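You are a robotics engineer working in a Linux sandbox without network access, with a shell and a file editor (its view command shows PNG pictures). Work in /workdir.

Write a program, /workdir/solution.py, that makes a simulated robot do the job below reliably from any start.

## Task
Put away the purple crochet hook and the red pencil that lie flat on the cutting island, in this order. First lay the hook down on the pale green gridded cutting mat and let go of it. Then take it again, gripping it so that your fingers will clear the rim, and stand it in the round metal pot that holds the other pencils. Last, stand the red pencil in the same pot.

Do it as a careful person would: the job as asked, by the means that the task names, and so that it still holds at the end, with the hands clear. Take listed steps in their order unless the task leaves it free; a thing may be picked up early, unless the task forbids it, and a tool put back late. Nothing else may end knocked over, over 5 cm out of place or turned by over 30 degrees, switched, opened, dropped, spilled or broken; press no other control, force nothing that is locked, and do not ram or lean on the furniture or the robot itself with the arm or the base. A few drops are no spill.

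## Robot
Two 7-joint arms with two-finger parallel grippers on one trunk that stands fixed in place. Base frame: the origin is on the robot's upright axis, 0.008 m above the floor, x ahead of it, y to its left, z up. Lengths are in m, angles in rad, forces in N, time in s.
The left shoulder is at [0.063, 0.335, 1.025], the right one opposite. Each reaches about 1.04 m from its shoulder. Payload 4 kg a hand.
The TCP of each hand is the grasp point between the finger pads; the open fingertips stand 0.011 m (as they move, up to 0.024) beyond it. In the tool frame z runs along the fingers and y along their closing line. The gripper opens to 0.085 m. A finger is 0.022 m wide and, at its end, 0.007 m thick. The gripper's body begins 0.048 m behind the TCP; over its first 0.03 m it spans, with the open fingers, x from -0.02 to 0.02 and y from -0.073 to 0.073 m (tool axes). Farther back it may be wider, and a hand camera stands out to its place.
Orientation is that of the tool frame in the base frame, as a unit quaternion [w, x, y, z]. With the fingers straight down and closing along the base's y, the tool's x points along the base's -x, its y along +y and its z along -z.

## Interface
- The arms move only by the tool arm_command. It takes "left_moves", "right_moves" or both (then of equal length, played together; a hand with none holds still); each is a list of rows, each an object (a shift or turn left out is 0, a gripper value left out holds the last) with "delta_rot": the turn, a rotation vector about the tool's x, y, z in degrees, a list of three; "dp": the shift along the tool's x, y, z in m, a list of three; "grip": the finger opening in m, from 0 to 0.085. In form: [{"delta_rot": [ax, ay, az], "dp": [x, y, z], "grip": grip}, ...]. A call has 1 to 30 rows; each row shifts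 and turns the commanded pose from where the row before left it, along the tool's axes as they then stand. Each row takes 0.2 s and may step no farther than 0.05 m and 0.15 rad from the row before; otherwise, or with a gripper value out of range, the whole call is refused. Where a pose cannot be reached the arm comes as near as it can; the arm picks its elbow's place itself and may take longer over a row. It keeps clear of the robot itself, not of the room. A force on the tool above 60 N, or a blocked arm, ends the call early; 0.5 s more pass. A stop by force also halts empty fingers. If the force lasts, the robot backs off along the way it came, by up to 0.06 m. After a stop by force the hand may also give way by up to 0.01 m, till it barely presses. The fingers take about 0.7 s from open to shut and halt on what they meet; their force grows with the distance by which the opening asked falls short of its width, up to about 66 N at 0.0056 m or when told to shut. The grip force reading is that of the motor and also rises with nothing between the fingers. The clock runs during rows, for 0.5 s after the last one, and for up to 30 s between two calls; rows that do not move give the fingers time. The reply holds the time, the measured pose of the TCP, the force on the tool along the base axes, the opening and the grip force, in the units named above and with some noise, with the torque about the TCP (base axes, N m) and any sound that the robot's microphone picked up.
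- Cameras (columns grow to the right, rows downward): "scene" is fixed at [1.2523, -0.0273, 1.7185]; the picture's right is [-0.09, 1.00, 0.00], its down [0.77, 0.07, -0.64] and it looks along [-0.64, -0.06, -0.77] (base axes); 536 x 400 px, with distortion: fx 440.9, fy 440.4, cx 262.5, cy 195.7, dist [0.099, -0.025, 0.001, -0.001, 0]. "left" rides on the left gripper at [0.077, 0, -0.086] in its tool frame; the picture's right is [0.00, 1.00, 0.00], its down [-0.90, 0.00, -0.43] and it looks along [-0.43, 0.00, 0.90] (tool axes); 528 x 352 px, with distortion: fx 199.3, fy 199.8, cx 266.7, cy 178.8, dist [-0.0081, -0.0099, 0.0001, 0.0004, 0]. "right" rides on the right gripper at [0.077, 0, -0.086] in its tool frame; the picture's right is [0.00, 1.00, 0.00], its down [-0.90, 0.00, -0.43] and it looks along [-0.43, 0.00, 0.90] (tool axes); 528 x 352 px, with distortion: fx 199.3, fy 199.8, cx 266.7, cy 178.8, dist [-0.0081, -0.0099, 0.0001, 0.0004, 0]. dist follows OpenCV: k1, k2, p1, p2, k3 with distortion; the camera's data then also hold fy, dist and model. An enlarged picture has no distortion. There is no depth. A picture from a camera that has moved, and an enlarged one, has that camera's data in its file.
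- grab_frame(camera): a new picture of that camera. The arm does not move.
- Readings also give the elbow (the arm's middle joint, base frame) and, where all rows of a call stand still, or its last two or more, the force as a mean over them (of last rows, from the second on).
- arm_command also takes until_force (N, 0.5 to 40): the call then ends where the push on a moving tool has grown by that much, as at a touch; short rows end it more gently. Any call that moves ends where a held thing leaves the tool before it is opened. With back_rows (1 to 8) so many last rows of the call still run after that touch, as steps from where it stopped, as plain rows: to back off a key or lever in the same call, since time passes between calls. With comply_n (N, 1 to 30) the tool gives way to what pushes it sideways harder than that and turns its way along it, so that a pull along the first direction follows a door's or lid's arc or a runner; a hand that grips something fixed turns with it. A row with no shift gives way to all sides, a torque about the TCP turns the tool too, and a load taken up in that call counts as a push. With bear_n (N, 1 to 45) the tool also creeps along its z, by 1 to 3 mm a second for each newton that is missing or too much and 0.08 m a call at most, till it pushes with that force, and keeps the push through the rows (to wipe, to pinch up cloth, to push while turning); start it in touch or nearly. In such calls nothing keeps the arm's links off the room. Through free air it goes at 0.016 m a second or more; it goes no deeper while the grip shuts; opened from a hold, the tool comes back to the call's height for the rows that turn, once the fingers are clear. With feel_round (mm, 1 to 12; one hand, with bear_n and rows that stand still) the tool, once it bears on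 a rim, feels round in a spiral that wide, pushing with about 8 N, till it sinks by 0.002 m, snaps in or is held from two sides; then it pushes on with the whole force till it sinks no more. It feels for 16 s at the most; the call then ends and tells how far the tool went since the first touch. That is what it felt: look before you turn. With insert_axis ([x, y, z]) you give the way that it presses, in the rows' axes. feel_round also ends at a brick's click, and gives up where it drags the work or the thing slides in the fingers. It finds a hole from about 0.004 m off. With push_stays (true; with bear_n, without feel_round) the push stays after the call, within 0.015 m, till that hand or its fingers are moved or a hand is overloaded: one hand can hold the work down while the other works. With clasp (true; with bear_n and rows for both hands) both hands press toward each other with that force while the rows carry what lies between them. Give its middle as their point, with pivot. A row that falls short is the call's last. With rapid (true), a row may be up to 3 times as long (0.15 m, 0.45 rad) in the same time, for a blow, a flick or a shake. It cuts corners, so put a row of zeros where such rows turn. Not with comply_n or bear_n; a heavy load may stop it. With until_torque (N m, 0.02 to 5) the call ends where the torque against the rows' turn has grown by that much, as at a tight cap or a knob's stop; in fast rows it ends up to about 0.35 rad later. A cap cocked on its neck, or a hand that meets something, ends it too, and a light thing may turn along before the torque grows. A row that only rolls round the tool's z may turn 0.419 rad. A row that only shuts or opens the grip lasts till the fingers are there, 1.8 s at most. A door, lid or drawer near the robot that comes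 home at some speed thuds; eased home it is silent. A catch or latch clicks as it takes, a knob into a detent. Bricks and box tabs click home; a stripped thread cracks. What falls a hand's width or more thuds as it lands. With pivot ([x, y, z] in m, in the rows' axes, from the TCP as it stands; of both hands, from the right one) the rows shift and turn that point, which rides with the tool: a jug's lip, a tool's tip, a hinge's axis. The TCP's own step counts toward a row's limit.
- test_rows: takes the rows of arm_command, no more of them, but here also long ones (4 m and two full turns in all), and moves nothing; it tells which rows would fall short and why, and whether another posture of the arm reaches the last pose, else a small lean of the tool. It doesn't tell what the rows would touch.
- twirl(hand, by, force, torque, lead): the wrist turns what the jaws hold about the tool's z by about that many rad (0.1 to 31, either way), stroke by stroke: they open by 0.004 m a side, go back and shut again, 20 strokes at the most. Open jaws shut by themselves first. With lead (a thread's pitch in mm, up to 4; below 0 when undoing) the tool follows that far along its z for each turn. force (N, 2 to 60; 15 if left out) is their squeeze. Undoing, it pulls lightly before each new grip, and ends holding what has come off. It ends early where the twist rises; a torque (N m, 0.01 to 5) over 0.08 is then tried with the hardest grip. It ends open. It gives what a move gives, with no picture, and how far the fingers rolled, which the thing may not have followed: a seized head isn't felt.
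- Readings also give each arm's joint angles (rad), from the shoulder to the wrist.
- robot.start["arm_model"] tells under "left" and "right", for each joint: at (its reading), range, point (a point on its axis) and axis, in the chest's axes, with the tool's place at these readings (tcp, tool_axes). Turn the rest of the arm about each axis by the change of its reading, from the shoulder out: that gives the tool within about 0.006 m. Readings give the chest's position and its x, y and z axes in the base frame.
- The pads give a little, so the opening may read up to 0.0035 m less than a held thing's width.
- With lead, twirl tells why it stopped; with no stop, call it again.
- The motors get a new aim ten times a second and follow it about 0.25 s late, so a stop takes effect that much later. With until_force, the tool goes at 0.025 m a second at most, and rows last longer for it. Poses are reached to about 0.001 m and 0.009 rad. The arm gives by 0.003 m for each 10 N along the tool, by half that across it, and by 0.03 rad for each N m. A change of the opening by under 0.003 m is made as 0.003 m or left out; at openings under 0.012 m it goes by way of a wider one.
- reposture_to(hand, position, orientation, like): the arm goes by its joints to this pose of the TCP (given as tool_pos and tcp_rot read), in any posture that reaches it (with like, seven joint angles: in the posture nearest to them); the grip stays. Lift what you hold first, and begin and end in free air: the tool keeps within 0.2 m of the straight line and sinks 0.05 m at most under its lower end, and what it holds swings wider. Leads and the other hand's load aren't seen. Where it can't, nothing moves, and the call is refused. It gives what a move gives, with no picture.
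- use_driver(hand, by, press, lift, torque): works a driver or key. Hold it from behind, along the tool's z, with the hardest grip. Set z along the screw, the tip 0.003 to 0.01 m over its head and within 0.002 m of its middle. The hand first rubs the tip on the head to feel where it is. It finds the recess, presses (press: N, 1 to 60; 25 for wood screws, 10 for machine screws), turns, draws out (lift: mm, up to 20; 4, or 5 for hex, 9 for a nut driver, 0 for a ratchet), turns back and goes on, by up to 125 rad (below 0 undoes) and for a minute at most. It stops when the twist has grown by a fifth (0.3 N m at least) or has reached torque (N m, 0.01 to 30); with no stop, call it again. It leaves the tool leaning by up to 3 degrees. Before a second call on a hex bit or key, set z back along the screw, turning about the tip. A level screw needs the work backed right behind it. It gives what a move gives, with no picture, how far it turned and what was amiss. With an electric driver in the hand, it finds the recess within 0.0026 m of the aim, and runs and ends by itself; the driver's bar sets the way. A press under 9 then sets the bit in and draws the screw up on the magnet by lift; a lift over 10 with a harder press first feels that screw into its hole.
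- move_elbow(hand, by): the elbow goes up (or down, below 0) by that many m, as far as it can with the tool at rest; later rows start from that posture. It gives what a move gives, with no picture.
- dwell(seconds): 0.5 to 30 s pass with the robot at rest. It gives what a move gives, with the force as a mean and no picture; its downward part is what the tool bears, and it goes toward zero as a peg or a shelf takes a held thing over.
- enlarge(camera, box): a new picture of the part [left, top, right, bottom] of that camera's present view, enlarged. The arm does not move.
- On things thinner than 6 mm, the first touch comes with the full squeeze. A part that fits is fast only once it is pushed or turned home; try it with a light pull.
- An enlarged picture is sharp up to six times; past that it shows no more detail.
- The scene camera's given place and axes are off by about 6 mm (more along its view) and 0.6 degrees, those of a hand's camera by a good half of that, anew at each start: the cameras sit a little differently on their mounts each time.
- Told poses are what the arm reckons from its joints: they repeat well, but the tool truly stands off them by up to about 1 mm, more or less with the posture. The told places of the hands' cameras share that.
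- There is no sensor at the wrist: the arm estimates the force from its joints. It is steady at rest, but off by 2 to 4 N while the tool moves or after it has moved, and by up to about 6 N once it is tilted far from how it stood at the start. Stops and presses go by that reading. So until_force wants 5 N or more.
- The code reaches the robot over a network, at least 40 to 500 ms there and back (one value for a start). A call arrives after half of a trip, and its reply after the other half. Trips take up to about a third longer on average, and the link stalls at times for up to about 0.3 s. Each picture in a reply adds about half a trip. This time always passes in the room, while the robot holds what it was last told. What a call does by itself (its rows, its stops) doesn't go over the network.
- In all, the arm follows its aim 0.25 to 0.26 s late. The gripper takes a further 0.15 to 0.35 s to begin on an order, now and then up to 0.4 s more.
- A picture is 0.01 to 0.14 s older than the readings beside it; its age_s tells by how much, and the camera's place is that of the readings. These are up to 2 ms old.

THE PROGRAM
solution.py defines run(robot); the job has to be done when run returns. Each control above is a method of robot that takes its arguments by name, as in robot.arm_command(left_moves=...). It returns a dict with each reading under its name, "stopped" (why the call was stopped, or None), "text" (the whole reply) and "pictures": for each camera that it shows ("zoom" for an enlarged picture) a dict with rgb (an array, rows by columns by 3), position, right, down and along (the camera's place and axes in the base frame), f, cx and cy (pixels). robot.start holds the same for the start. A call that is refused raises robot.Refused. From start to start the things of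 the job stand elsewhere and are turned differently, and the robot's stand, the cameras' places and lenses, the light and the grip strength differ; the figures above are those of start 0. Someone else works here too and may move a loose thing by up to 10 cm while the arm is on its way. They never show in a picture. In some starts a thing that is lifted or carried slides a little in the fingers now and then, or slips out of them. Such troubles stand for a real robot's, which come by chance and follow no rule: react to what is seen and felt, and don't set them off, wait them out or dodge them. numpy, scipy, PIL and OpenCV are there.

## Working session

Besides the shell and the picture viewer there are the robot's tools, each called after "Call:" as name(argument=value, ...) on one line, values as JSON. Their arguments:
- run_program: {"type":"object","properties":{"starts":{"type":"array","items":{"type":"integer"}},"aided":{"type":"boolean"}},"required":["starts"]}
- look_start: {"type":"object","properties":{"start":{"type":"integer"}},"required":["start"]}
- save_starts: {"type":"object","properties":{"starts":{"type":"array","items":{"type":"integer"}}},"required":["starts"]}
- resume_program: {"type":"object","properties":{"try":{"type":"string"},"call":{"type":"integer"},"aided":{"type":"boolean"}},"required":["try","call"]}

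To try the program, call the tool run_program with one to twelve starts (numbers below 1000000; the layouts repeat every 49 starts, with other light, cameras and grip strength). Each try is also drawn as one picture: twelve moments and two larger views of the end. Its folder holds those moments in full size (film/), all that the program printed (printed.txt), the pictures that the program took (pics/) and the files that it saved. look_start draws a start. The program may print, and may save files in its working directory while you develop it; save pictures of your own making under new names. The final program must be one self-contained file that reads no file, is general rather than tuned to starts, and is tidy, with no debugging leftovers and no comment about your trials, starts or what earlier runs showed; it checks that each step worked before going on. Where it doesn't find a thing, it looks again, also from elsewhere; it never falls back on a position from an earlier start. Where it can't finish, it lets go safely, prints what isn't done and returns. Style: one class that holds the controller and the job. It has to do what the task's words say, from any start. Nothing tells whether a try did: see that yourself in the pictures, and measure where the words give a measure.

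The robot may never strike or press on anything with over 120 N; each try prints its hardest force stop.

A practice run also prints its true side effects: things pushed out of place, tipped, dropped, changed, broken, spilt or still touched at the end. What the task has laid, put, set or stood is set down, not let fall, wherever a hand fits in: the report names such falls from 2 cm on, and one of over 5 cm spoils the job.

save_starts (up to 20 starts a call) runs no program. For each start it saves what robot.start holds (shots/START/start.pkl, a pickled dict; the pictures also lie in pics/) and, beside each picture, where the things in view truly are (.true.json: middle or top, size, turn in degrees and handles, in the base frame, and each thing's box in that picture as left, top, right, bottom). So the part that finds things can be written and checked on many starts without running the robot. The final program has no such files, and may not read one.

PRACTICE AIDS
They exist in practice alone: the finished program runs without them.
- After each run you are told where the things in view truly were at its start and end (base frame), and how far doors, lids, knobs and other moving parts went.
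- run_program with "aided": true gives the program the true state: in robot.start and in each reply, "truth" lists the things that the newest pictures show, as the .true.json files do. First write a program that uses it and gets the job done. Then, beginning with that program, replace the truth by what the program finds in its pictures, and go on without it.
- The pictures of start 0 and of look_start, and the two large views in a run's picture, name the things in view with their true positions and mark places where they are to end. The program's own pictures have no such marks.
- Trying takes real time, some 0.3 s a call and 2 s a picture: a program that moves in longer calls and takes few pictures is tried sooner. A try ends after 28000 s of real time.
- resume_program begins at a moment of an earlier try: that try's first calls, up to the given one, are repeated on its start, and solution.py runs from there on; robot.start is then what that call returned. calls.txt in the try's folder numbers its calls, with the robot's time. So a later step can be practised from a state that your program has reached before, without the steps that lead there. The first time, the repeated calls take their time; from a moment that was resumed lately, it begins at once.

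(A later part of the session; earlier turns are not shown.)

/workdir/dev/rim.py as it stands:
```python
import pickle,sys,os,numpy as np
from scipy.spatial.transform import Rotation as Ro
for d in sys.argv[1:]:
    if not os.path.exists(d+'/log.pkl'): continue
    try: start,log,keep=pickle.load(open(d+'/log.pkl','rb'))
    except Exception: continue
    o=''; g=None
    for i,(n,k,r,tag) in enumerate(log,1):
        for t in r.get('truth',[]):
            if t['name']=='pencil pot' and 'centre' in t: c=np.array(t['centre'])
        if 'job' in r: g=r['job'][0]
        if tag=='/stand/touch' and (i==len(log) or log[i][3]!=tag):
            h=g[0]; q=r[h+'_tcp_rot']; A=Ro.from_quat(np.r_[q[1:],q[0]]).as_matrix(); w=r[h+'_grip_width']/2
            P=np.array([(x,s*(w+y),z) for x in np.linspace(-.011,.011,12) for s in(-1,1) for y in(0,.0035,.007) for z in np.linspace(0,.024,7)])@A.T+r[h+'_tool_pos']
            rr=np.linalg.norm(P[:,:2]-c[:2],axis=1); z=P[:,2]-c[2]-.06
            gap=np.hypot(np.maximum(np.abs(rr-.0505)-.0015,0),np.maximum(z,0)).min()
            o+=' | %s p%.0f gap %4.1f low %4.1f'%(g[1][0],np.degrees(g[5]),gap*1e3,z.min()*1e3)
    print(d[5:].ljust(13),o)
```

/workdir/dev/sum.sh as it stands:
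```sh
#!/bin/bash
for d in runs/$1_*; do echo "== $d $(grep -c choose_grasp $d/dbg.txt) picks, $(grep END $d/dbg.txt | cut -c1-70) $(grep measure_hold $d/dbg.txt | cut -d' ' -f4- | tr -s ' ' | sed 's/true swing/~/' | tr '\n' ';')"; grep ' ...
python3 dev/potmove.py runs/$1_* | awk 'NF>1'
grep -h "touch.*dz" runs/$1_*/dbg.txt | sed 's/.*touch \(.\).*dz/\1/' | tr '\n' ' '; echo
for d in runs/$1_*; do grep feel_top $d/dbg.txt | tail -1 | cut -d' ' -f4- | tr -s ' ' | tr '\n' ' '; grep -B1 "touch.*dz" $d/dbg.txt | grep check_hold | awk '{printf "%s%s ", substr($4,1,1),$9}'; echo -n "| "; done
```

Call:
run_program(starts=[158,125,169,77,147,148,149,150,151,152,153,154], aided=true)

```text
start 158: the program ran to its end; ended at 256 s after 144 calls; force stops 0; side effects: none; picture: runs/043_start158/film.png
truly, at the start (base frame, m): crochet hook middle [0.72, -0.149, 0.932], turned 4.0 degrees; cutting mat top [0.927, 0.029, 0.929], turned -88.0 degrees; pencil middle [0.544, -0.12, 0.93], turned -92.0 degrees; pencil middle [0.47, -0.027, 1.01], turned -93.0 degrees; pencil middle [0.507, -0.028, 1.022], turned -93.0 degrees; pencil middle [0.449, -0.051, 1.014], turned -93.0 degrees; pencil middle [0.525, -0.055, 1.018], turned -93.0 degrees; pencil pot middle [0.486, -0.061, 0.986], turned -93.0 degrees; pencil middle [0.475, -0.096, 1.016], turned -93.0 degrees; pencil middle [0.496, -0.097, 1.013], turned -94.0 degrees; pattern portfolio middle [0.587, 0.236, 0.962], turned -78.0 degrees; pattern portfolio middle [0.587, 0.245, 0.97], turned -90.0 degrees; pattern portfolio middle [0.584, 0.237, 0.951], turned -89.0 degrees; pattern portfolio middle [0.589, 0.227, 0.932], turned -86.0 degrees; pattern portfolio middle [0.596, 0.242, 0.941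], turned -78.0 degrees; thread catcher middle [0.361, -0.177, 0.797], turned -93.0 degrees
truly, at the end (base frame, m): crochet hook middle [0.461, -0.078, 1.002], turned -50.0 degrees; cutting mat top [0.927, 0.029, 0.929], turned -88.0 degrees; pencil pot top [0.486, -0.061, 0.93], turned -93.0 degrees; pencil middle [0.519, -0.075, 1.009], turned -163.0 degrees; pattern portfolio middle [0.587, 0.245, 0.97], turned -90.0 degrees; pencil middle [0.475, -0.096, 1.016], turned -93.0 degrees; pattern portfolio middle [0.587, 0.236, 0.962], turned -78.0 degrees; pattern portfolio middle [0.584, 0.237, 0.951], turned -89.0 degrees; pencil middle [0.496, -0.096, 1.013], turned -93.0 degrees; thread catcher middle [0.361, -0.177, 0.797], turned -93.0 degrees
truly, parts that move: near island drawer slides from 0 (shut) to 312 (open) mm: 0 at the start, 0 to 0 on the way, 0 at the end

start 125: the program ran to its end; ended at 431 s after 255 calls; force stops 0; side effects: none; picture: runs/043_start125/film.png
truly, at the start (base frame, m): crochet hook middle [0.542, -0.029, 0.93], turned 84.0 degrees; cutting mat top [0.866, 0.154, 0.927], turned -86.0 degrees; pencil middle [0.495, 0.003, 0.928], turned -85.0 degrees; pencil middle [0.424, 0.018, 1.014], turned -86.0 degrees; pencil middle [0.446, 0.021, 1.011], turned -87.0 degrees; pencil middle [0.469, 0.066, 1.016], turned -86.0 degrees; pencil middle [0.393, 0.061, 1.012], turned -86.0 degrees; pin box middle [0.562, -0.097, 0.937], turned 94.0 degrees; pencil pot middle [0.432, 0.055, 0.984], turned -86.0 degrees; pencil middle [0.448, 0.09, 1.02], turned -86.0 degrees; pencil middle [0.412, 0.086, 1.008], turned -86.0 degrees; thread catcher middle [0.32, -0.075, 0.795], turned -86.0 degrees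; pattern portfolio middle [0.497, 0.37, 0.968], turned -84.0 degrees; pattern portfolio middle [0.497, 0.361, 0.96], turned -72.0 degrees; thread tangle middle [0.742, -0.09, 0.932], turned -24.0 degrees; pattern portfolio middle [0.495, 0.362, 0.949], turned -82.0 degrees
truly, at the end (base frame, m): crochet hook middle [0.408, 0.036, 0.999], turned -40.0 degrees; cutting mat top [0.866, 0.154, 0.927], turned -86.0 degrees; pencil pot top [0.432, 0.054, 0.928], turned -86.0 degrees; pencil middle [0.465, 0.048, 1.007], turned 149.0 degrees; pattern portfolio middle [0.497, 0.37, 0.968], turned -84.0 degrees; pattern portfolio middle [0.497, 0.361, 0.96], turned -72.0 degrees; pattern portfolio middle [0.495, 0.362, 0.949], turned -82.0 degrees; pattern portfolio middle [0.506, 0.369, 0.939], turned -71.0 degrees; pattern portfolio middle [0.5, 0.352, 0.93], turned -79.0 degrees; pencil middle [0.448, 0.09, 1.02], turned -86.0 degrees; pencil middle [0.412, 0.086, 1.008], turned -86.0 degrees; pencil middle [0.393, 0.061, 1.012], turned -86.0 degrees
truly, parts that move: near island drawer slides from 0 (shut) to 312 (open) mm: 0 at the start, 0 to 0 on the way, 0 at the end

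start 169: the program ran to its end; ended at 480 s after 248 calls; force stops 0; side effects: none; picture: runs/043_start169/film.png
truly, at the start (base frame, m): crochet hook middle [0.865, -0.082, 0.93], turned -116.0 degrees; cutting mat top [0.896, 0.218, 0.927], turned 132.0 degrees; pencil middle [0.787, -0.217, 0.928], turned -46.0 degrees; pattern portfolio middle [0.562, 0.074, 0.968], turned -46.0 degrees; pencil middle [0.669, -0.202, 1.008], turned -48.0 degrees; pattern portfolio middle [0.567, 0.067, 0.96], turned -34.0 degrees; pencil middle [0.671, -0.234, 1.012], turned -48.0 degrees; pattern portfolio middle [0.565, 0.066, 0.949], turned -44.0 degrees; pencil middle [0.696, -0.177, 1.02], turned -48.0 degrees; pattern portfolio middle [0.57, 0.078, 0.939], turned -33.0 degrees; pattern portfolio middle [0.575, 0.062, 0.93], turned -41.0 degrees; pencil pot middle [0.705, -0.215, 0.984], turned -48.0 degrees; pencil middle [0.721, -0.248, 1.015], turned -48.0 degrees; pencil middle [0.728, -0.183, 1.016], turned -48.0 degrees; pencil middle [0.737, -0.233, 1.011], turned -49.0 degrees; thread catcher middle [0.697, -0.385, 0.795], turned -48.0 degrees
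truly, at the end (base frame, m): crochet hook middle [0.694, -0.243, 1.0], turned -17.0 degrees; cutting mat top [0.896, 0.219, 0.927], turned 132.0 degrees; pencil pot top [0.705, -0.215, 0.928], turned -48.0 degrees; pencil middle [0.733, -0.205, 1.006], turned 147.0 degrees
truly, parts that move: near island drawer slides from 0 (shut) to 312 (open) mm: 0 at the start, 0 to 0 on the way, 0 at the end

start 77: the program ran to its end; ended at 361 s after 157 calls; force stops 0; side effects: none; picture: runs/043_start77/film.png
truly, at the start (base frame, m): crochet hook middle [0.699, -0.003, 0.937], turned 126.0 degrees; cutting mat top [0.797, -0.225, 0.934], turned -177.0 degrees; pencil middle [0.648, 0.146, 0.936], turned -175.0 degrees; pin box middle [0.548, 0.08, 0.944], turned -177.0 degrees; thread tangle middle [0.554, -0.1, 0.939], turned -114.0 degrees; pencil middle [0.667, 0.196, 1.018], turned -177.0 degrees; pencil middle [0.664, 0.217, 1.022], turned -177.0 degrees; thread catcher middle [0.572, 0.322, 0.803], turned -177.0 degrees; pencil middle [0.712, 0.172, 1.023], turned -177.0 degrees; marking chalk middle [0.655, -0.176, 0.939], turned -157.0 degrees; pencil middle [0.707, 0.248, 1.019], turned -177.0 degrees; pencil pot middle [0.701, 0.21, 0.992], turned -177.0 degrees; thread tangle middle [0.575, -0.359, 0.939], turned -112.0 degrees; pencil middle [0.736, 0.193, 1.027], turned -176.0 degrees; thimble middle [0.646, -0.295, 0.945], turned -177.0 degrees; pencil middle [0.733, 0.229, 1.015], turned -177.0 degrees
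truly, at the end (base frame, m): crochet hook middle [0.684, 0.184, 1.007], turned -31.0 degrees; cutting mat top [0.797, -0.225, 0.934], turned -177.0 degrees; pencil pot top [0.701, 0.21, 0.936], turned -177.0 degrees; pencil middle [0.682, 0.238, 1.015], turned 49.0 degrees; thread tangle middle [0.575, -0.359, 0.939], turned -112.0 degrees
truly, parts that move: near island drawer slides from 0 (shut) to 312 (open) mm: 0 at the start, 0 to 0 on the way, 0 at the end

start 147: the program ran to its end; ended at 282 s after 158 calls; force stops 0; side effects: none; picture: runs/043_start147/film.png
truly, at the start (base frame, m): crochet hook middle [0.707, -0.022, 0.927], turned 167.0 degrees; cutting mat top [0.787, -0.277, 0.925], turned -176.0 degrees; pencil middle [0.638, 0.094, 0.926], turned -175.0 degrees; pencil middle [0.654, 0.165, 1.012], turned -177.0 degrees; pencil middle [0.656, 0.144, 1.009], turned -177.0 degrees; thread tangle middle [0.544, -0.152, 0.929], turned -114.0 degrees; pin box middle [0.538, 0.028, 0.934], turned -176.0 degrees; thread catcher middle [0.561, 0.269, 0.793], turned -176.0 degrees; pencil middle [0.696, 0.196, 1.01], turned -176.0 degrees; pencil middle [0.701, 0.12, 1.014], turned -176.0 degrees; pencil pot middle [0.69, 0.158, 0.982], turned -176.0 degrees; pencil middle [0.722, 0.177, 1.006], turned -177.0 degrees; pencil middle [0.726, 0.141, 1.018], turned -176.0 degrees; marking chalk middle [0.645, -0.228, 0.929], turned -156.0 degrees; thimble middle [0.636, -0.347, 0.936], turned -176.0 degrees; thread tangle middle [0.565, -0.411, 0.929], turned -112.0 degrees
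truly, at the end (base frame, m): crochet hook middle [0.672, 0.184, 0.998], turned -142.0 degrees; cutting mat top [0.788, -0.278, 0.925], turned -176.0 degrees; pencil pot top [0.69, 0.158, 0.926], turned -176.0 degrees; pencil middle [0.68, 0.127, 1.004], turned 159.0 degrees; thread tangle middle [0.565, -0.411, 0.929], turned -112.0 degrees
truly, parts that move: near island drawer slides from 0 (shut) to 312 (open) mm: 0 at the start, 0 to 0 on the way, 0 at the end

start 148: the program ran to its end; ended at 278 s after 150 calls; force stops 0; side effects: none; picture: runs/043_start148/film.png
truly, at the start (base frame, m): crochet hook middle [0.664, -0.072, 0.93], turned 46.0 degrees; cutting mat top [0.92, -0.045, 0.928], turned -95.0 degrees; pencil middle [0.53, -0.134, 0.929], turned -94.0 degrees; pencil middle [0.461, -0.038, 1.009], turned -95.0 degrees; pencil middle [0.438, -0.061, 1.013], turned -95.0 degrees; pencil middle [0.462, -0.108, 1.015], turned -96.0 degrees; pencil middle [0.497, -0.04, 1.021], turned -95.0 degrees; pencil middle [0.483, -0.109, 1.012], turned -96.0 degrees; pencil middle [0.514, -0.068, 1.017], turned -95.0 degrees; pencil pot middle [0.475, -0.073, 0.985], turned -95.0 degrees; thread catcher middle [0.344, -0.183, 0.796], turned -95.0 degrees; pin box middle [0.58, -0.244, 0.937], turned -95.0 degrees; pattern portfolio middle [0.59, 0.228, 0.969], turned -93.0 degrees; pattern portfolio middle [0.589, 0.219, 0.961], turned -81.0 degrees; pattern portfolio middle [0.586, 0.221, 0.95], turned -92.0 degrees; pattern portfolio middle [0.591, 0.21, 0.931], turned -88.0 degrees
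truly, at the end (base frame, m): crochet hook middle [0.446, -0.086, 1.001], turned -64.0 degrees; cutting mat top [0.92, -0.045, 0.928], turned -95.0 degrees; pencil pot top [0.475, -0.073, 0.929], turned -95.0 degrees; pencil middle [0.504, -0.09, 1.008], turned -149.0 degrees; pencil middle [0.462, -0.108, 1.015], turned -96.0 degrees; pencil middle [0.483, -0.109, 1.012], turned -96.0 degrees; pattern portfolio middle [0.59, 0.228, 0.969], turned -93.0 degrees; thread catcher middle [0.344, -0.183, 0.796], turned -95.0 degrees; pattern portfolio middle [0.589, 0.219, 0.961], turned -81.0 degrees; pin box middle [0.58, -0.244, 0.937], turned -95.0 degrees
truly, parts that move: near island drawer slides from 0 (shut) to 312 (open) mm: 0 at the start, 0 to 0 on the way, 0 at the end

start 149: the program ran to its end; ended at 324 s after 169 calls; force stops 0; side effects: none; picture: runs/043_start149/film.png
truly, at the start (base frame, m): crochet hook middle [0.775, -0.017, 0.937], turned 178.0 degrees; cutting mat top [0.774, -0.314, 0.935], turned 176.0 degrees; pencil pot top [0.731, 0.129, 0.936], turned 176.0 degrees; pencil middle [0.671, 0.073, 0.936], turned 178.0 degrees; thread tangle middle [0.548, -0.16, 0.939], turned -121.0 degrees; pin box middle [0.564, 0.019, 0.944], turned 176.0 degrees; marking chalk middle [0.638, -0.248, 0.939], turned -164.0 degrees; thread tangle middle [0.537, -0.42, 0.939], turned -119.0 degrees; thimble middle [0.615, -0.364, 0.946], turned 176.0 degrees; pencil middle [0.695, 0.12, 1.019], turned 176.0 degrees; pencil middle [0.696, 0.142, 1.022], turned 176.0 degrees; thread catcher middle [0.617, 0.256, 0.803], turned 176.0 degrees; pencil middle [0.737, 0.091, 1.024], turned 176.0 degrees; pencil middle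 [0.742, 0.167, 1.02], turned 176.0 degrees; pencil pot middle [0.731, 0.129, 0.992], turned 176.0 degrees; pencil middle [0.764, 0.109, 1.027], turned 177.0 degrees
truly, at the end (base frame, m): crochet hook middle [0.711, 0.106, 1.007], turned -40.0 degrees; cutting mat top [0.774, -0.314, 0.935], turned 176.0 degrees; pencil pot top [0.731, 0.129, 0.936], turned 176.0 degrees; pencil middle [0.733, 0.125, 1.001], turned 26.0 degrees; thread tangle middle [0.537, -0.42, 0.939], turned -119.0 degrees; thimble middle [0.615, -0.364, 0.946], turned 176.0 degrees
truly, parts that move: near island drawer slides from 0 (shut) to 312 (open) mm: 0 at the start, 0 to 0 on the way, 0 at the end

start 150: the program ran to its end; ended at 306 s after 155 calls; force stops 0; side effects: none; picture: runs/043_start150/film.png
truly, at the start (base frame, m): crochet hook middle [0.626, -0.045, 0.932], turned 99.0 degrees; cutting mat top [0.87, 0.068, 0.929], turned -86.0 degrees; pencil middle [0.501, -0.088, 0.931], turned -84.0 degrees; pencil middle [0.43, -0.072, 1.017], turned -86.0 degrees; pencil middle [0.451, -0.07, 1.013], turned -86.0 degrees; pencil middle [0.416, -0.004, 1.01], turned -86.0 degrees; pencil middle [0.453, 0.0, 1.022], turned -85.0 degrees; pencil middle [0.398, -0.03, 1.014], turned -86.0 degrees; pencil middle [0.474, -0.024, 1.018], turned -86.0 degrees; pencil pot middle [0.437, -0.036, 0.987], turned -86.0 degrees; pin box middle [0.569, -0.186, 0.939], turned -86.0 degrees; thread catcher middle [0.327, -0.166, 0.798], turned -86.0 degrees; pattern portfolio middle [0.498, 0.28, 0.971], turned -83.0 degrees; pattern portfolio middle [0.499, 0.272, 0.963], turned -71.0 degrees; pattern portfolio middle [0.496, 0.273, 0.952],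 turned -82.0 degrees; pattern portfolio middle [0.502, 0.263, 0.933], turned -79.0 degrees
truly, at the end (base frame, m): crochet hook middle [0.463, -0.052, 1.003], turned 46.0 degrees; cutting mat top [0.87, 0.068, 0.929], turned -86.0 degrees; pencil pot top [0.437, -0.036, 0.931], turned -86.0 degrees; pencil middle [0.41, -0.057, 1.01], turned 150.0 degrees; pattern portfolio middle [0.498, 0.28, 0.971], turned -83.0 degrees; pattern portfolio middle [0.499, 0.272, 0.963], turned -71.0 degrees; pattern portfolio middle [0.496, 0.273, 0.952], turned -82.0 degrees; pattern portfolio middle [0.507, 0.279, 0.942], turned -71.0 degrees; pattern portfolio middle [0.502, 0.263, 0.933], turned -79.0 degrees; pencil middle [0.43, -0.072, 1.017], turned -86.0 degrees
truly, parts that move: near island drawer slides from 0 (shut) to 312 (open) mm: 0 at the start, 0 to 0 on the way, 0 at the end

start 151: the program ran to its end; ended at 329 s after 152 calls; force stops 0; side effects: none; picture: runs/043_start151/film.png
truly, at the start (base frame, m): crochet hook middle [0.661, 0.05, 0.942], turned 90.0 degrees; cutting mat top [0.782, -0.215, 0.94], turned -177.0 degrees; pencil pot top [0.689, 0.221, 0.941], turned -177.0 degrees; pencil middle [0.636, 0.158, 0.941], turned -176.0 degrees; thread tangle middle [0.54, -0.087, 0.944], turned -115.0 degrees; marking chalk middle [0.64, -0.164, 0.944], turned -157.0 degrees; thread tangle middle [0.559, -0.347, 0.944], turned -113.0 degrees; pin box middle [0.535, 0.093, 0.949], turned -177.0 degrees; thimble middle [0.631, -0.283, 0.951], turned -177.0 degrees; pencil middle [0.655, 0.208, 1.024], turned -178.0 degrees; pencil middle [0.653, 0.229, 1.027], turned -177.0 degrees; thread catcher middle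 [0.561, 0.334, 0.808], turned -177.0 degrees; pencil middle [0.7, 0.183, 1.029], turned -177.0 degrees; pencil middle [0.695, 0.259, 1.025], turned -177.0 degrees; pencil pot middle [0.689, 0.221, 0.997], turned -177.0 degrees; cutting mat middle [0.782, -0.215, 0.938], turned -177.0 degrees
truly, at the end (base frame, m): crochet hook middle [0.675, 0.193, 1.013], turned -26.0 degrees; cutting mat top [0.782, -0.215, 0.94], turned -177.0 degrees; pencil pot top [0.689, 0.221, 0.941], turned -177.0 degrees; pencil middle [0.672, 0.251, 1.02], turned 49.0 degrees; thread tangle middle [0.559, -0.347, 0.944], turned -113.0 degrees
truly, parts that move: near island drawer slides from 0 (shut) to 312 (open) mm: 0 at the start, 0 to 0 on the way, 0 at the end

start 152: the program ran to its end; ended at 355 s after 187 calls; force stops 0; side effects: none; picture: runs/043_start152/film.png
truly, at the start (base frame, m): crochet hook middle [0.607, 0.002, 0.944], turned 70.0 degrees; cutting mat top [0.906, 0.0, 0.941], turned -95.0 degrees; pencil middle [0.516, -0.092, 0.942], turned -93.0 degrees; pencil middle [0.448, -0.065, 1.029], turned -95.0 degrees; pencil middle [0.47, -0.066, 1.025], turned -96.0 degrees; pencil middle [0.424, -0.018, 1.026], turned -95.0 degrees; pencil middle [0.5, -0.025, 1.03], turned -95.0 degrees; pencil pot middle [0.461, -0.03, 0.999], turned -95.0 degrees; pencil middle [0.447, 0.004, 1.022], turned -95.0 degrees; pencil middle [0.483, 0.002, 1.034], turned -95.0 degrees; pin box middle [0.566, -0.201, 0.951], turned -95.0 degrees; thread catcher middle [0.331, -0.141, 0.81], turned -95.0 degrees; pattern portfolio middle [0.575, 0.271, 0.983], turned -93.0 degrees; pattern portfolio middle [0.574, 0.262, 0.975], turned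 -81.0 degrees; pattern portfolio middle [0.572, 0.264, 0.964], turned -91.0 degrees; pattern portfolio middle [0.576, 0.253, 0.945], turned -88.0 degrees
truly, at the end (base frame, m): crochet hook middle [0.433, -0.045, 1.014], turned -59.0 degrees; cutting mat top [0.906, 0.0, 0.941], turned -95.0 degrees; pencil pot top [0.461, -0.03, 0.943], turned -95.0 degrees; pencil middle [0.47, -0.028, 1.009], turned 105.0 degrees; pattern portfolio middle [0.575, 0.271, 0.983], turned -93.0 degrees; pattern portfolio middle [0.574, 0.262, 0.975], turned -81.0 degrees; pattern portfolio middle [0.572, 0.264, 0.964], turned -91.0 degrees; pattern portfolio middle [0.583, 0.268, 0.954], turned -80.0 degrees; pattern portfolio middle [0.576, 0.253, 0.945], turned -88.0 degrees; pencil middle [0.448, -0.065, 1.029], turned -96.0 degrees
truly, parts that move: near island drawer slides from 0 (shut) to 312 (open) mm: 0 at the start, 0 to 0 on the way, 0 at the end

start 153: the program ran to its end; ended at 498 s after 265 calls; force stops 0; side effects: none; picture: runs/043_start153/film.png
truly, at the start (base frame, m): crochet hook middle [0.615, -0.093, 0.939], turned 85.0 degrees; cutting mat top [0.903, 0.038, 0.936], turned -96.0 degrees; pencil middle [0.513, -0.051, 0.937], turned -94.0 degrees; pencil middle [0.444, 0.046, 1.017], turned -96.0 degrees; pencil middle [0.481, 0.044, 1.029], turned -95.0 degrees; pencil middle [0.422, 0.023, 1.021], turned -96.0 degrees; pencil middle [0.498, 0.016, 1.025], turned -96.0 degrees; pencil middle [0.445, -0.024, 1.023], turned -96.0 degrees; pencil pot middle [0.459, 0.011, 0.993], turned -96.0 degrees; pencil middle [0.467, -0.025, 1.02], turned -96.0 degrees; pin box middle [0.563, -0.16, 0.946], turned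 -96.0 degrees; pattern portfolio middle [0.573, 0.303, 0.969], turned -81.0 degrees; pattern portfolio middle [0.575, 0.312, 0.977], turned -93.0 degrees; thread catcher middle [0.328, -0.098, 0.804], turned -96.0 degrees; pattern portfolio middle [0.571, 0.304, 0.958], turned -92.0 degrees; pattern portfolio middle [0.575, 0.294, 0.939], turned -89.0 degrees
truly, at the end (base frame, m): crochet hook middle [0.431, -0.001, 1.009], turned -151.0 degrees; cutting mat top [0.903, 0.038, 0.936], turned -96.0 degrees; pencil pot top [0.459, 0.011, 0.937], turned -96.0 degrees; pencil middle [0.484, -0.007, 1.015], turned -131.0 degrees; pattern portfolio middle [0.575, 0.312, 0.977], turned -93.0 degrees; pattern portfolio middle [0.573, 0.303, 0.969], turned -81.0 degrees; pattern portfolio middle [0.571, 0.304, 0.958], turned -92.0 degrees; pattern portfolio middle [0.583, 0.309, 0.948], turned -81.0 degrees; pattern portfolio middle [0.575, 0.294, 0.939], turned -89.0 degrees
truly, parts that move: near island drawer slides from 0 (shut) to 312 (open) mm: 0 at the start, 0 to 0 on the way, 0 at the end

start 154: the program ran to its end; ended at 310 s after 144 calls; force stops 0; side effects: none; picture: runs/043_start154/film.png
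truly, at the start (base frame, m): crochet hook middle [0.602, 0.028, 0.945], turned -2.0 degrees; cutting mat top [0.893, 0.067, 0.942], turned -92.0 degrees; pencil middle [0.51, -0.047, 0.943], turned -92.0 degrees; pencil middle [0.469, 0.078, 1.031], turned -6.0 degrees; pencil middle [0.441, 0.061, 1.035], turned -6.0 degrees; pencil middle [0.438, 0.025, 1.023], turned -6.0 degrees; pencil middle [0.509, 0.047, 1.026], turned -7.0 degrees; pencil middle [0.508, 0.025, 1.03], turned -6.0 degrees; pencil pot middle [0.473, 0.039, 0.999], turned -6.0 degrees; pencil middle [0.461, 0.002, 1.027], turned -6.0 degrees; pattern portfolio middle [0.546, 0.317, 0.983], turned -89.0 degrees; pattern portfolio middle [0.546, 0.309, 0.975], turned -77.0 degrees; pattern portfolio middle [0.543, 0.31, 0.964], turned -88.0 degrees; pattern portfolio middle [0.548, 0.3, 0.945], turned -85.0 degrees; pin box middle [0.567, -0.154, 0.952], turned -92.0 degrees; pattern portfolio middle [0.555, 0.315, 0.954], turned -77.0 degrees
truly, at the end (base frame, m): crochet hook middle [0.494, 0.066, 1.016], turned 123.0 degrees; cutting mat top [0.893, 0.067, 0.942], turned -92.0 degrees; pencil pot top [0.474, 0.04, 0.943], turned -6.0 degrees; pencil middle [0.491, 0.011, 1.022], turned -155.0 degrees; pattern portfolio middle [0.546, 0.317, 0.983], turned -89.0 degrees; pattern portfolio middle [0.546, 0.309, 0.975], turned -77.0 degrees; pattern portfolio middle [0.543, 0.31, 0.964], turned -88.0 degrees; pattern portfolio middle [0.555, 0.315, 0.954], turned -77.0 degrees; pattern portfolio middle [0.548, 0.3, 0.945], turned -85.0 degrees; pencil middle [0.469, 0.079, 1.031], turned -6.0 degrees; pencil middle [0.442, 0.062, 1.035], turned -6.0 degrees
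truly, parts that move: near island drawer slides from 0 (shut) to 312 (open) mm: 0 at the start, 0 to 0 on the way, 0 at the end
```

```bash
cd /workdir && bash dev/sum.sh 043 130 | grep -v -E "MOVED (red|crochet)|untangle|held thing left" | sed 's/standing.*cpu [0-9.]*//' ; echo; python3 dev/skid.py runs/043_start149 runs/043_start152; python3 dev/rim.py runs/043* | sed 's/ low *[-0-9.]*//g; s/043_start//; s/  */ /g' | tr '\n' ' '
```

```text
== runs/043_start125 9 picks, END 430.6 255  hook True [0.92 0.5 ] ~ 2.0;pencil True [0.46 0.48] ~ -0.2;
[41 76] !! /pick/confirm: the hook is not where it was expected None
   FINAL hook [-24. -18.  15.] span 0.143 107    FINAL pencil [33. -6. 23.] span 0.158 14 
== runs/043_start147 4 picks, END 281.8 158  hook True [0.69 0.5 ] ~ 1.5;pencil True [7.33 0.5 ] ~ 6.5;pencil True [7.33 0.5 ] ~ 6.1;
[133 239] !! /stand: the pencil has turned in the fingers 
   FINAL hook [-18.  26.  16.] span 0.144 106    FINAL pencil [-10. -31.  22.] span 0.156 16 
== runs/043_start148 4 picks, END 277.7 150  hook True [0.46 0.5 ] ~ 0.9;pencil True [-0.92 0.49] ~ -0.5;
   FINAL hook [-29. -13.  16.] span 0.144 105    FINAL pencil [ 29. -17.  23.] span 0.158 14 
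== runs/043_start149 5 picks, END 323.9 169  hook True [-0.69 0.5 ] ~ 0.9;pencil True [-0.46 0.5 ] ~ -0.9;
[40 74] !! /pick/confirm: the hook is not where it was expected None
   FINAL hook [-20. -23.  15.] span 0.143 107    FINAL pencil [ 2. -4.  9.] span 0.132 38 
== runs/043_start150 4 picks, END 305.7 155  hook True [1.38 0.5 ] ~ 1.1;pencil True [0.46 0.5 ] ~ 1.4;
   FINAL hook [ 26. -16.  16.] span 0.144 105    FINAL pencil [-27. -21.  23.] span 0.158 13 
== runs/043_start151 4 picks, END 328.5 152  hook True [-0.92 0.5 ] ~ -0.0;pencil True [-0.69 0.5 ] ~ -0.6;
   FINAL hook [-14. -28.  16.] span 0.143 106    FINAL pencil [-17.  30.  23.] span 0.158 13 
== runs/043_start152 6 picks, END 355.2 187  hook True [-1.38 0.5 ] ~ 0.3;pencil True [0.23 0.5 ] ~ -0.5;
   FINAL hook [-28. -15.  15.] span 0.143 106    FINAL pencil [ 9.  2. 10.] span 0.135 37 
== runs/043_start153 9 picks, END 497.6 265  hook True [8.71 0.5 ] ~ 9.5;hook True [8.48 0.5 ] ~ 9.2;pencil True [0.69 0.5 ] ~ 1.9;
[67 132] !! /check_hold: the hook has slipped out 
[106 201] !! /pick/confirm: the hook is not where it was expected None
[160 299] !! /stand: the hook has turned in the fingers 
   FINAL hook [-28. -12.  16.] span 0.144 90    FINAL pencil [ 25. -18.  22.] span 0.156 17 
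== runs/043_start154 4 picks, END 309.7 144  hook True [-0.69 0.5 ] ~ 0.2;pencil True [-0.46 0.5 ] ~ 0.1;
   FINAL hook [20. 26. 17.] span 0.145 104    FINAL pencil [ 17. -29.  23.] span 0.158 14 
== runs/043_start158 4 picks, END 255.9 144  hook True [-0.23 0.5 ] ~ -0.4;pencil True [0.69 0.5 ] ~ -0.1;
   FINAL hook [-25. -17.  16.] span 0.143 107    FINAL pencil [ 33. -14.  23.] span 0.158 14 
== runs/043_start169 8 picks, END 480.2 248  hook True [4.81 0.5 ] ~ 5.4;hook True [5.04 0.5 ] ~ 5.6;pencil True [-0.23 0.5 ] ~ -0.9;
[145 274] !! /stand: the hook has turned in the fingers 
   FINAL hook [-11. -28.  16.] span 0.143 107    FINAL pencil [28. 10. 22.] span 0.155 19 
== runs/043_start77 4 picks, END 360.8 157  hook True [-0.46 0.5 ] ~ 0.6;pencil True [-0.46 0.5 ] ~ -2.2;
   FINAL hook [-17. -26.  15.] span 0.143 107    FINAL pencil [-19.  28.  23.] span 0.158 13 
runs/043_start149 154 /stand pen [-3.  0. -1.]
runs/043_start154 74 /stand pot [1. 1. 0.] 0 0 | 74 /stand pen [2. 1. 0.]
F 3.2 F 0.5 F 4.2 F -2.3 F 3.9 F -0.7 F 3.7 F -3.5 F 3.6 F -1.3 F 3.7 F -1.1 F 3.7 F -2.2 F 1.5 F -1.7 F 4.2 F -1.0 F 3.0 F 2.8 F 2.3 F -3.5 F 4.0 F 0.7 
[ 0.9 0.5 0.4 0.5 0.1 0.1 -0.1 -0.2] h0.0 p4.9 | [-0.5 0.2 -0.2 -0.2] h-0.7 p3.1 | [-0.4 -0.5 -0.5 -0.7] h2.1 p2.8 | [-0.9 -0.3 -0.7 -0.2] h2.1 p3.8 | [-1.5 -0.5 -0.8 -0.4] h2.4 p4.9 | [-0.8 -0.3 -1. -0.9] h1.3 p3.6 | [-0.7 -0.6 -0.5 -0.2 -0.4 -0.2] h0.9 p5.8 | [-0.3 0.2 -0.2 -0.1 0.3 0.2 -0.1 -0.1] h1.9 p2.3 | [-0.1 0.1 0.3 0.2] h-0.3 p4.4 | [ 0. 0.5 -0.6 -1.1] h0.7 p3.2 | [1.4 1.2 1.5 2.9 1.4 0.7 1.8 0.9] h-1.4 p1.1 | [-0.6 -0.3 0.1 -0.4] h-0.3 p1.9 | 

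043_start149 c H(-14,-21)r25 f3 t102 s146 > (-20,-23)r30 f0 t107 s143
043_start149 p H(10,-16)r19 f0 t9 s159 > (2,-4)r4 f0 t38 s131 > (2,-4)r4 f-1 t38 s132
043_start152 c H(-20,-11)r23 f2 t102 s146 > (-28,-15)r32 f-0 t106 s143
043_start152 p H(26,-15)r30 f2 t12 s159 > (30,-18)r35 f-1 t14 s158 > (9,2)r9 f-2 t37 s135
125 | h p60 gap 5.6 | p p50 gap 5.0 147 | h p60 gap 5.8 | p p60 gap 7.5 148 | h p60 gap 5.2 | p p60 gap 6.9 149 | h p60 gap 4.2 | p p60 gap 23.7 150 | h p60 gap 3.7 | p p60 gap 6.9 151 | h p60 gap 4.6 | p p60 gap 6.4 152 | h p60 gap 4.8 | p p60 gap 5.2 153 | h p60 gap 5.7 | p p60 gap 5.7 154 | h p60 gap 5.5 | p p60 gap 5.5 158 | h p50 gap 3.9 | p p40 gap 4.4 169 | h p60 gap 6.6 | p p40 gap 24.2 77 | h p60 gap 6.3 | p p50 gap 5.4 
```

```bash
cd /workdir && python3 dev/pens.py 043_start152 165 171 | cut -c1-200; python3 dev/pens.py 043_start149 151 156 | cut -c1-200
```

```text
168 /stand 321.0 pot [ 0.461 -0.03   0.999] -95.0 pinch (az  42 r 37 z214) butt (az  64 r 15 z 75) F [-1.8, -2.2, 0.8] 0.0077 False
      H(az -57 r 32 z 75)106 160(az-153 r 37 z 83)8 168(az  19 r 37 z 86)13 168(az-103 r 39 z 87)9 176(az -15 r 37 z 90)14 176(az 102 r 39 z 91)9 184(az 150 r 39 z 95)8
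169 /stand 324.5 pot [ 0.461 -0.03   0.999] -95.0 pinch (az  64 r 44 z153) butt (az  63 r 10 z 16) F [1.0, -2.0, 0.4] 0.0077 False
      H(az -57 r 32 z 75)106 160(az  66 r 31 z100)12 160(az-153 r 37 z 83)8 168(az  19 r 37 z 86)13 168(az-103 r 39 z 87)9 176(az 102 r 39 z 91)9 176(az -15 r 37 z 90)14 184(az 150 r 39 z 95)8
170 /stand/touch 327.1 pot [ 0.461 -0.03   0.999] -95.0 pinch (az  64 r 43 z138) butt (az  61 r 10 z  1) F [-0.6, -1.6, 2.0] 0.0077 False
      H(az -57 r 32 z 75)106 160(az  65 r 30 z 85)12 160(az-153 r 37 z 83)8 168(az  19 r 37 z 86)13 168(az-103 r 39 z 87)9 176(az 102 r 39 z 91)9 176(az -15 r 37 z 90)14 184(az 150 r 39 z 95)8
171 /stand 328.2 pot [ 0.461 -0.03   0.999] -95.0 pinch (az  64 r 44 z138) butt (az  61 r 10 z  1) F [-0.6, -1.7, 2.1] 0.0163 False
      H(az -57 r 32 z 75)106 160(az  64 r 35 z 82)14 160(az-153 r 37 z 83)8 168(az  19 r 37 z 86)13 168(az-103 r 39 z 87)9 176(az 102 r 39 z 91)9 176(az -15 r 37 z 90)14 184(az 150 r 39 z 95)8
151 /stand 291.0 pot [0.731 0.129 0.992] 176.0 pinch (az  89 r 19 z211) butt (az 142 r 11 z 71) F [-0.6, -0.6, 1.2] 0.0088 False
      H(az  53 r 30 z 75)107 160(az-151 r 38 z 84)8 168(az  18 r 37 z 87)13 168(az-102 r 40 z 88)9 176(az -16 r 37 z 90)14 176(az 103 r 38 z 92)9 184(az 153 r 39 z 95)8
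152 /stand 294.1 pot [0.731 0.129 0.992] 176.0 pinch (az 119 r 28 z155) butt (az 156 r  9 z 15) F [0.0, -1.6, 1.2] 0.0088 False
      H(az  53 r 30 z 75)107 160(az 126 r 19 z 99)9 160(az-151 r 38 z 84)8 168(az  18 r 37 z 87)13 168(az-102 r 40 z 88)9 176(az 103 r 38 z 92)9 176(az -16 r 37 z 90)14 184(az 153 r 39 z 95)8
153 /stand/touch 296.9 pot [0.731 0.129 0.992] 176.0 pinch (az 120 r 28 z139) butt (az 156 r  9 z -0) F [-0.6, -1.3, 1.5] 0.0088 False
      H(az  53 r 30 z 75)107 160(az 126 r 19 z 84)9 160(az-151 r 38 z 84)8 168(az  18 r 37 z 87)13 168(az-102 r 40 z 88)9 176(az 103 r 38 z 92)9 176(az -16 r 37 z 90)14 184(az 153 r 39 z 95)8
154 /stand 297.9 pot [0.731 0.129 0.992] 176.0 pinch (az 120 r 28 z139) butt (az 156 r  9 z  0) F [-0.6, -1.3, 1.5] 0.0173 False
      H(az  53 r 30 z 75)107 160(az 121 r  4 z 69)38 160(az-151 r 38 z 84)8 168(az  18 r 37 z 87)13 168(az-102 r 40 z 88)8 176(az  99 r 38 z 91)9 176(az -16 r 37 z 90)14 184(az 153 r 39 z 95)8
155 /stand 304.1 pot [0.731 0.129 0.992] 176.0 pinch (az  -6 r 46 z349) butt (az 139 r 10 z219) F [0.0, -2.9, 0.1] 0.0173 False
      H(az  53 r 30 z 75)107 160(az 121 r  4 z 69)38 160(az-151 r 38 z 84)8 168(az  18 r 37 z 87)13 168(az-102 r 40 z 88)8 176(az -16 r 37 z 90)14 176(az  99 r 38 z 91)9 184(az 153 r 39 z 95)8
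```

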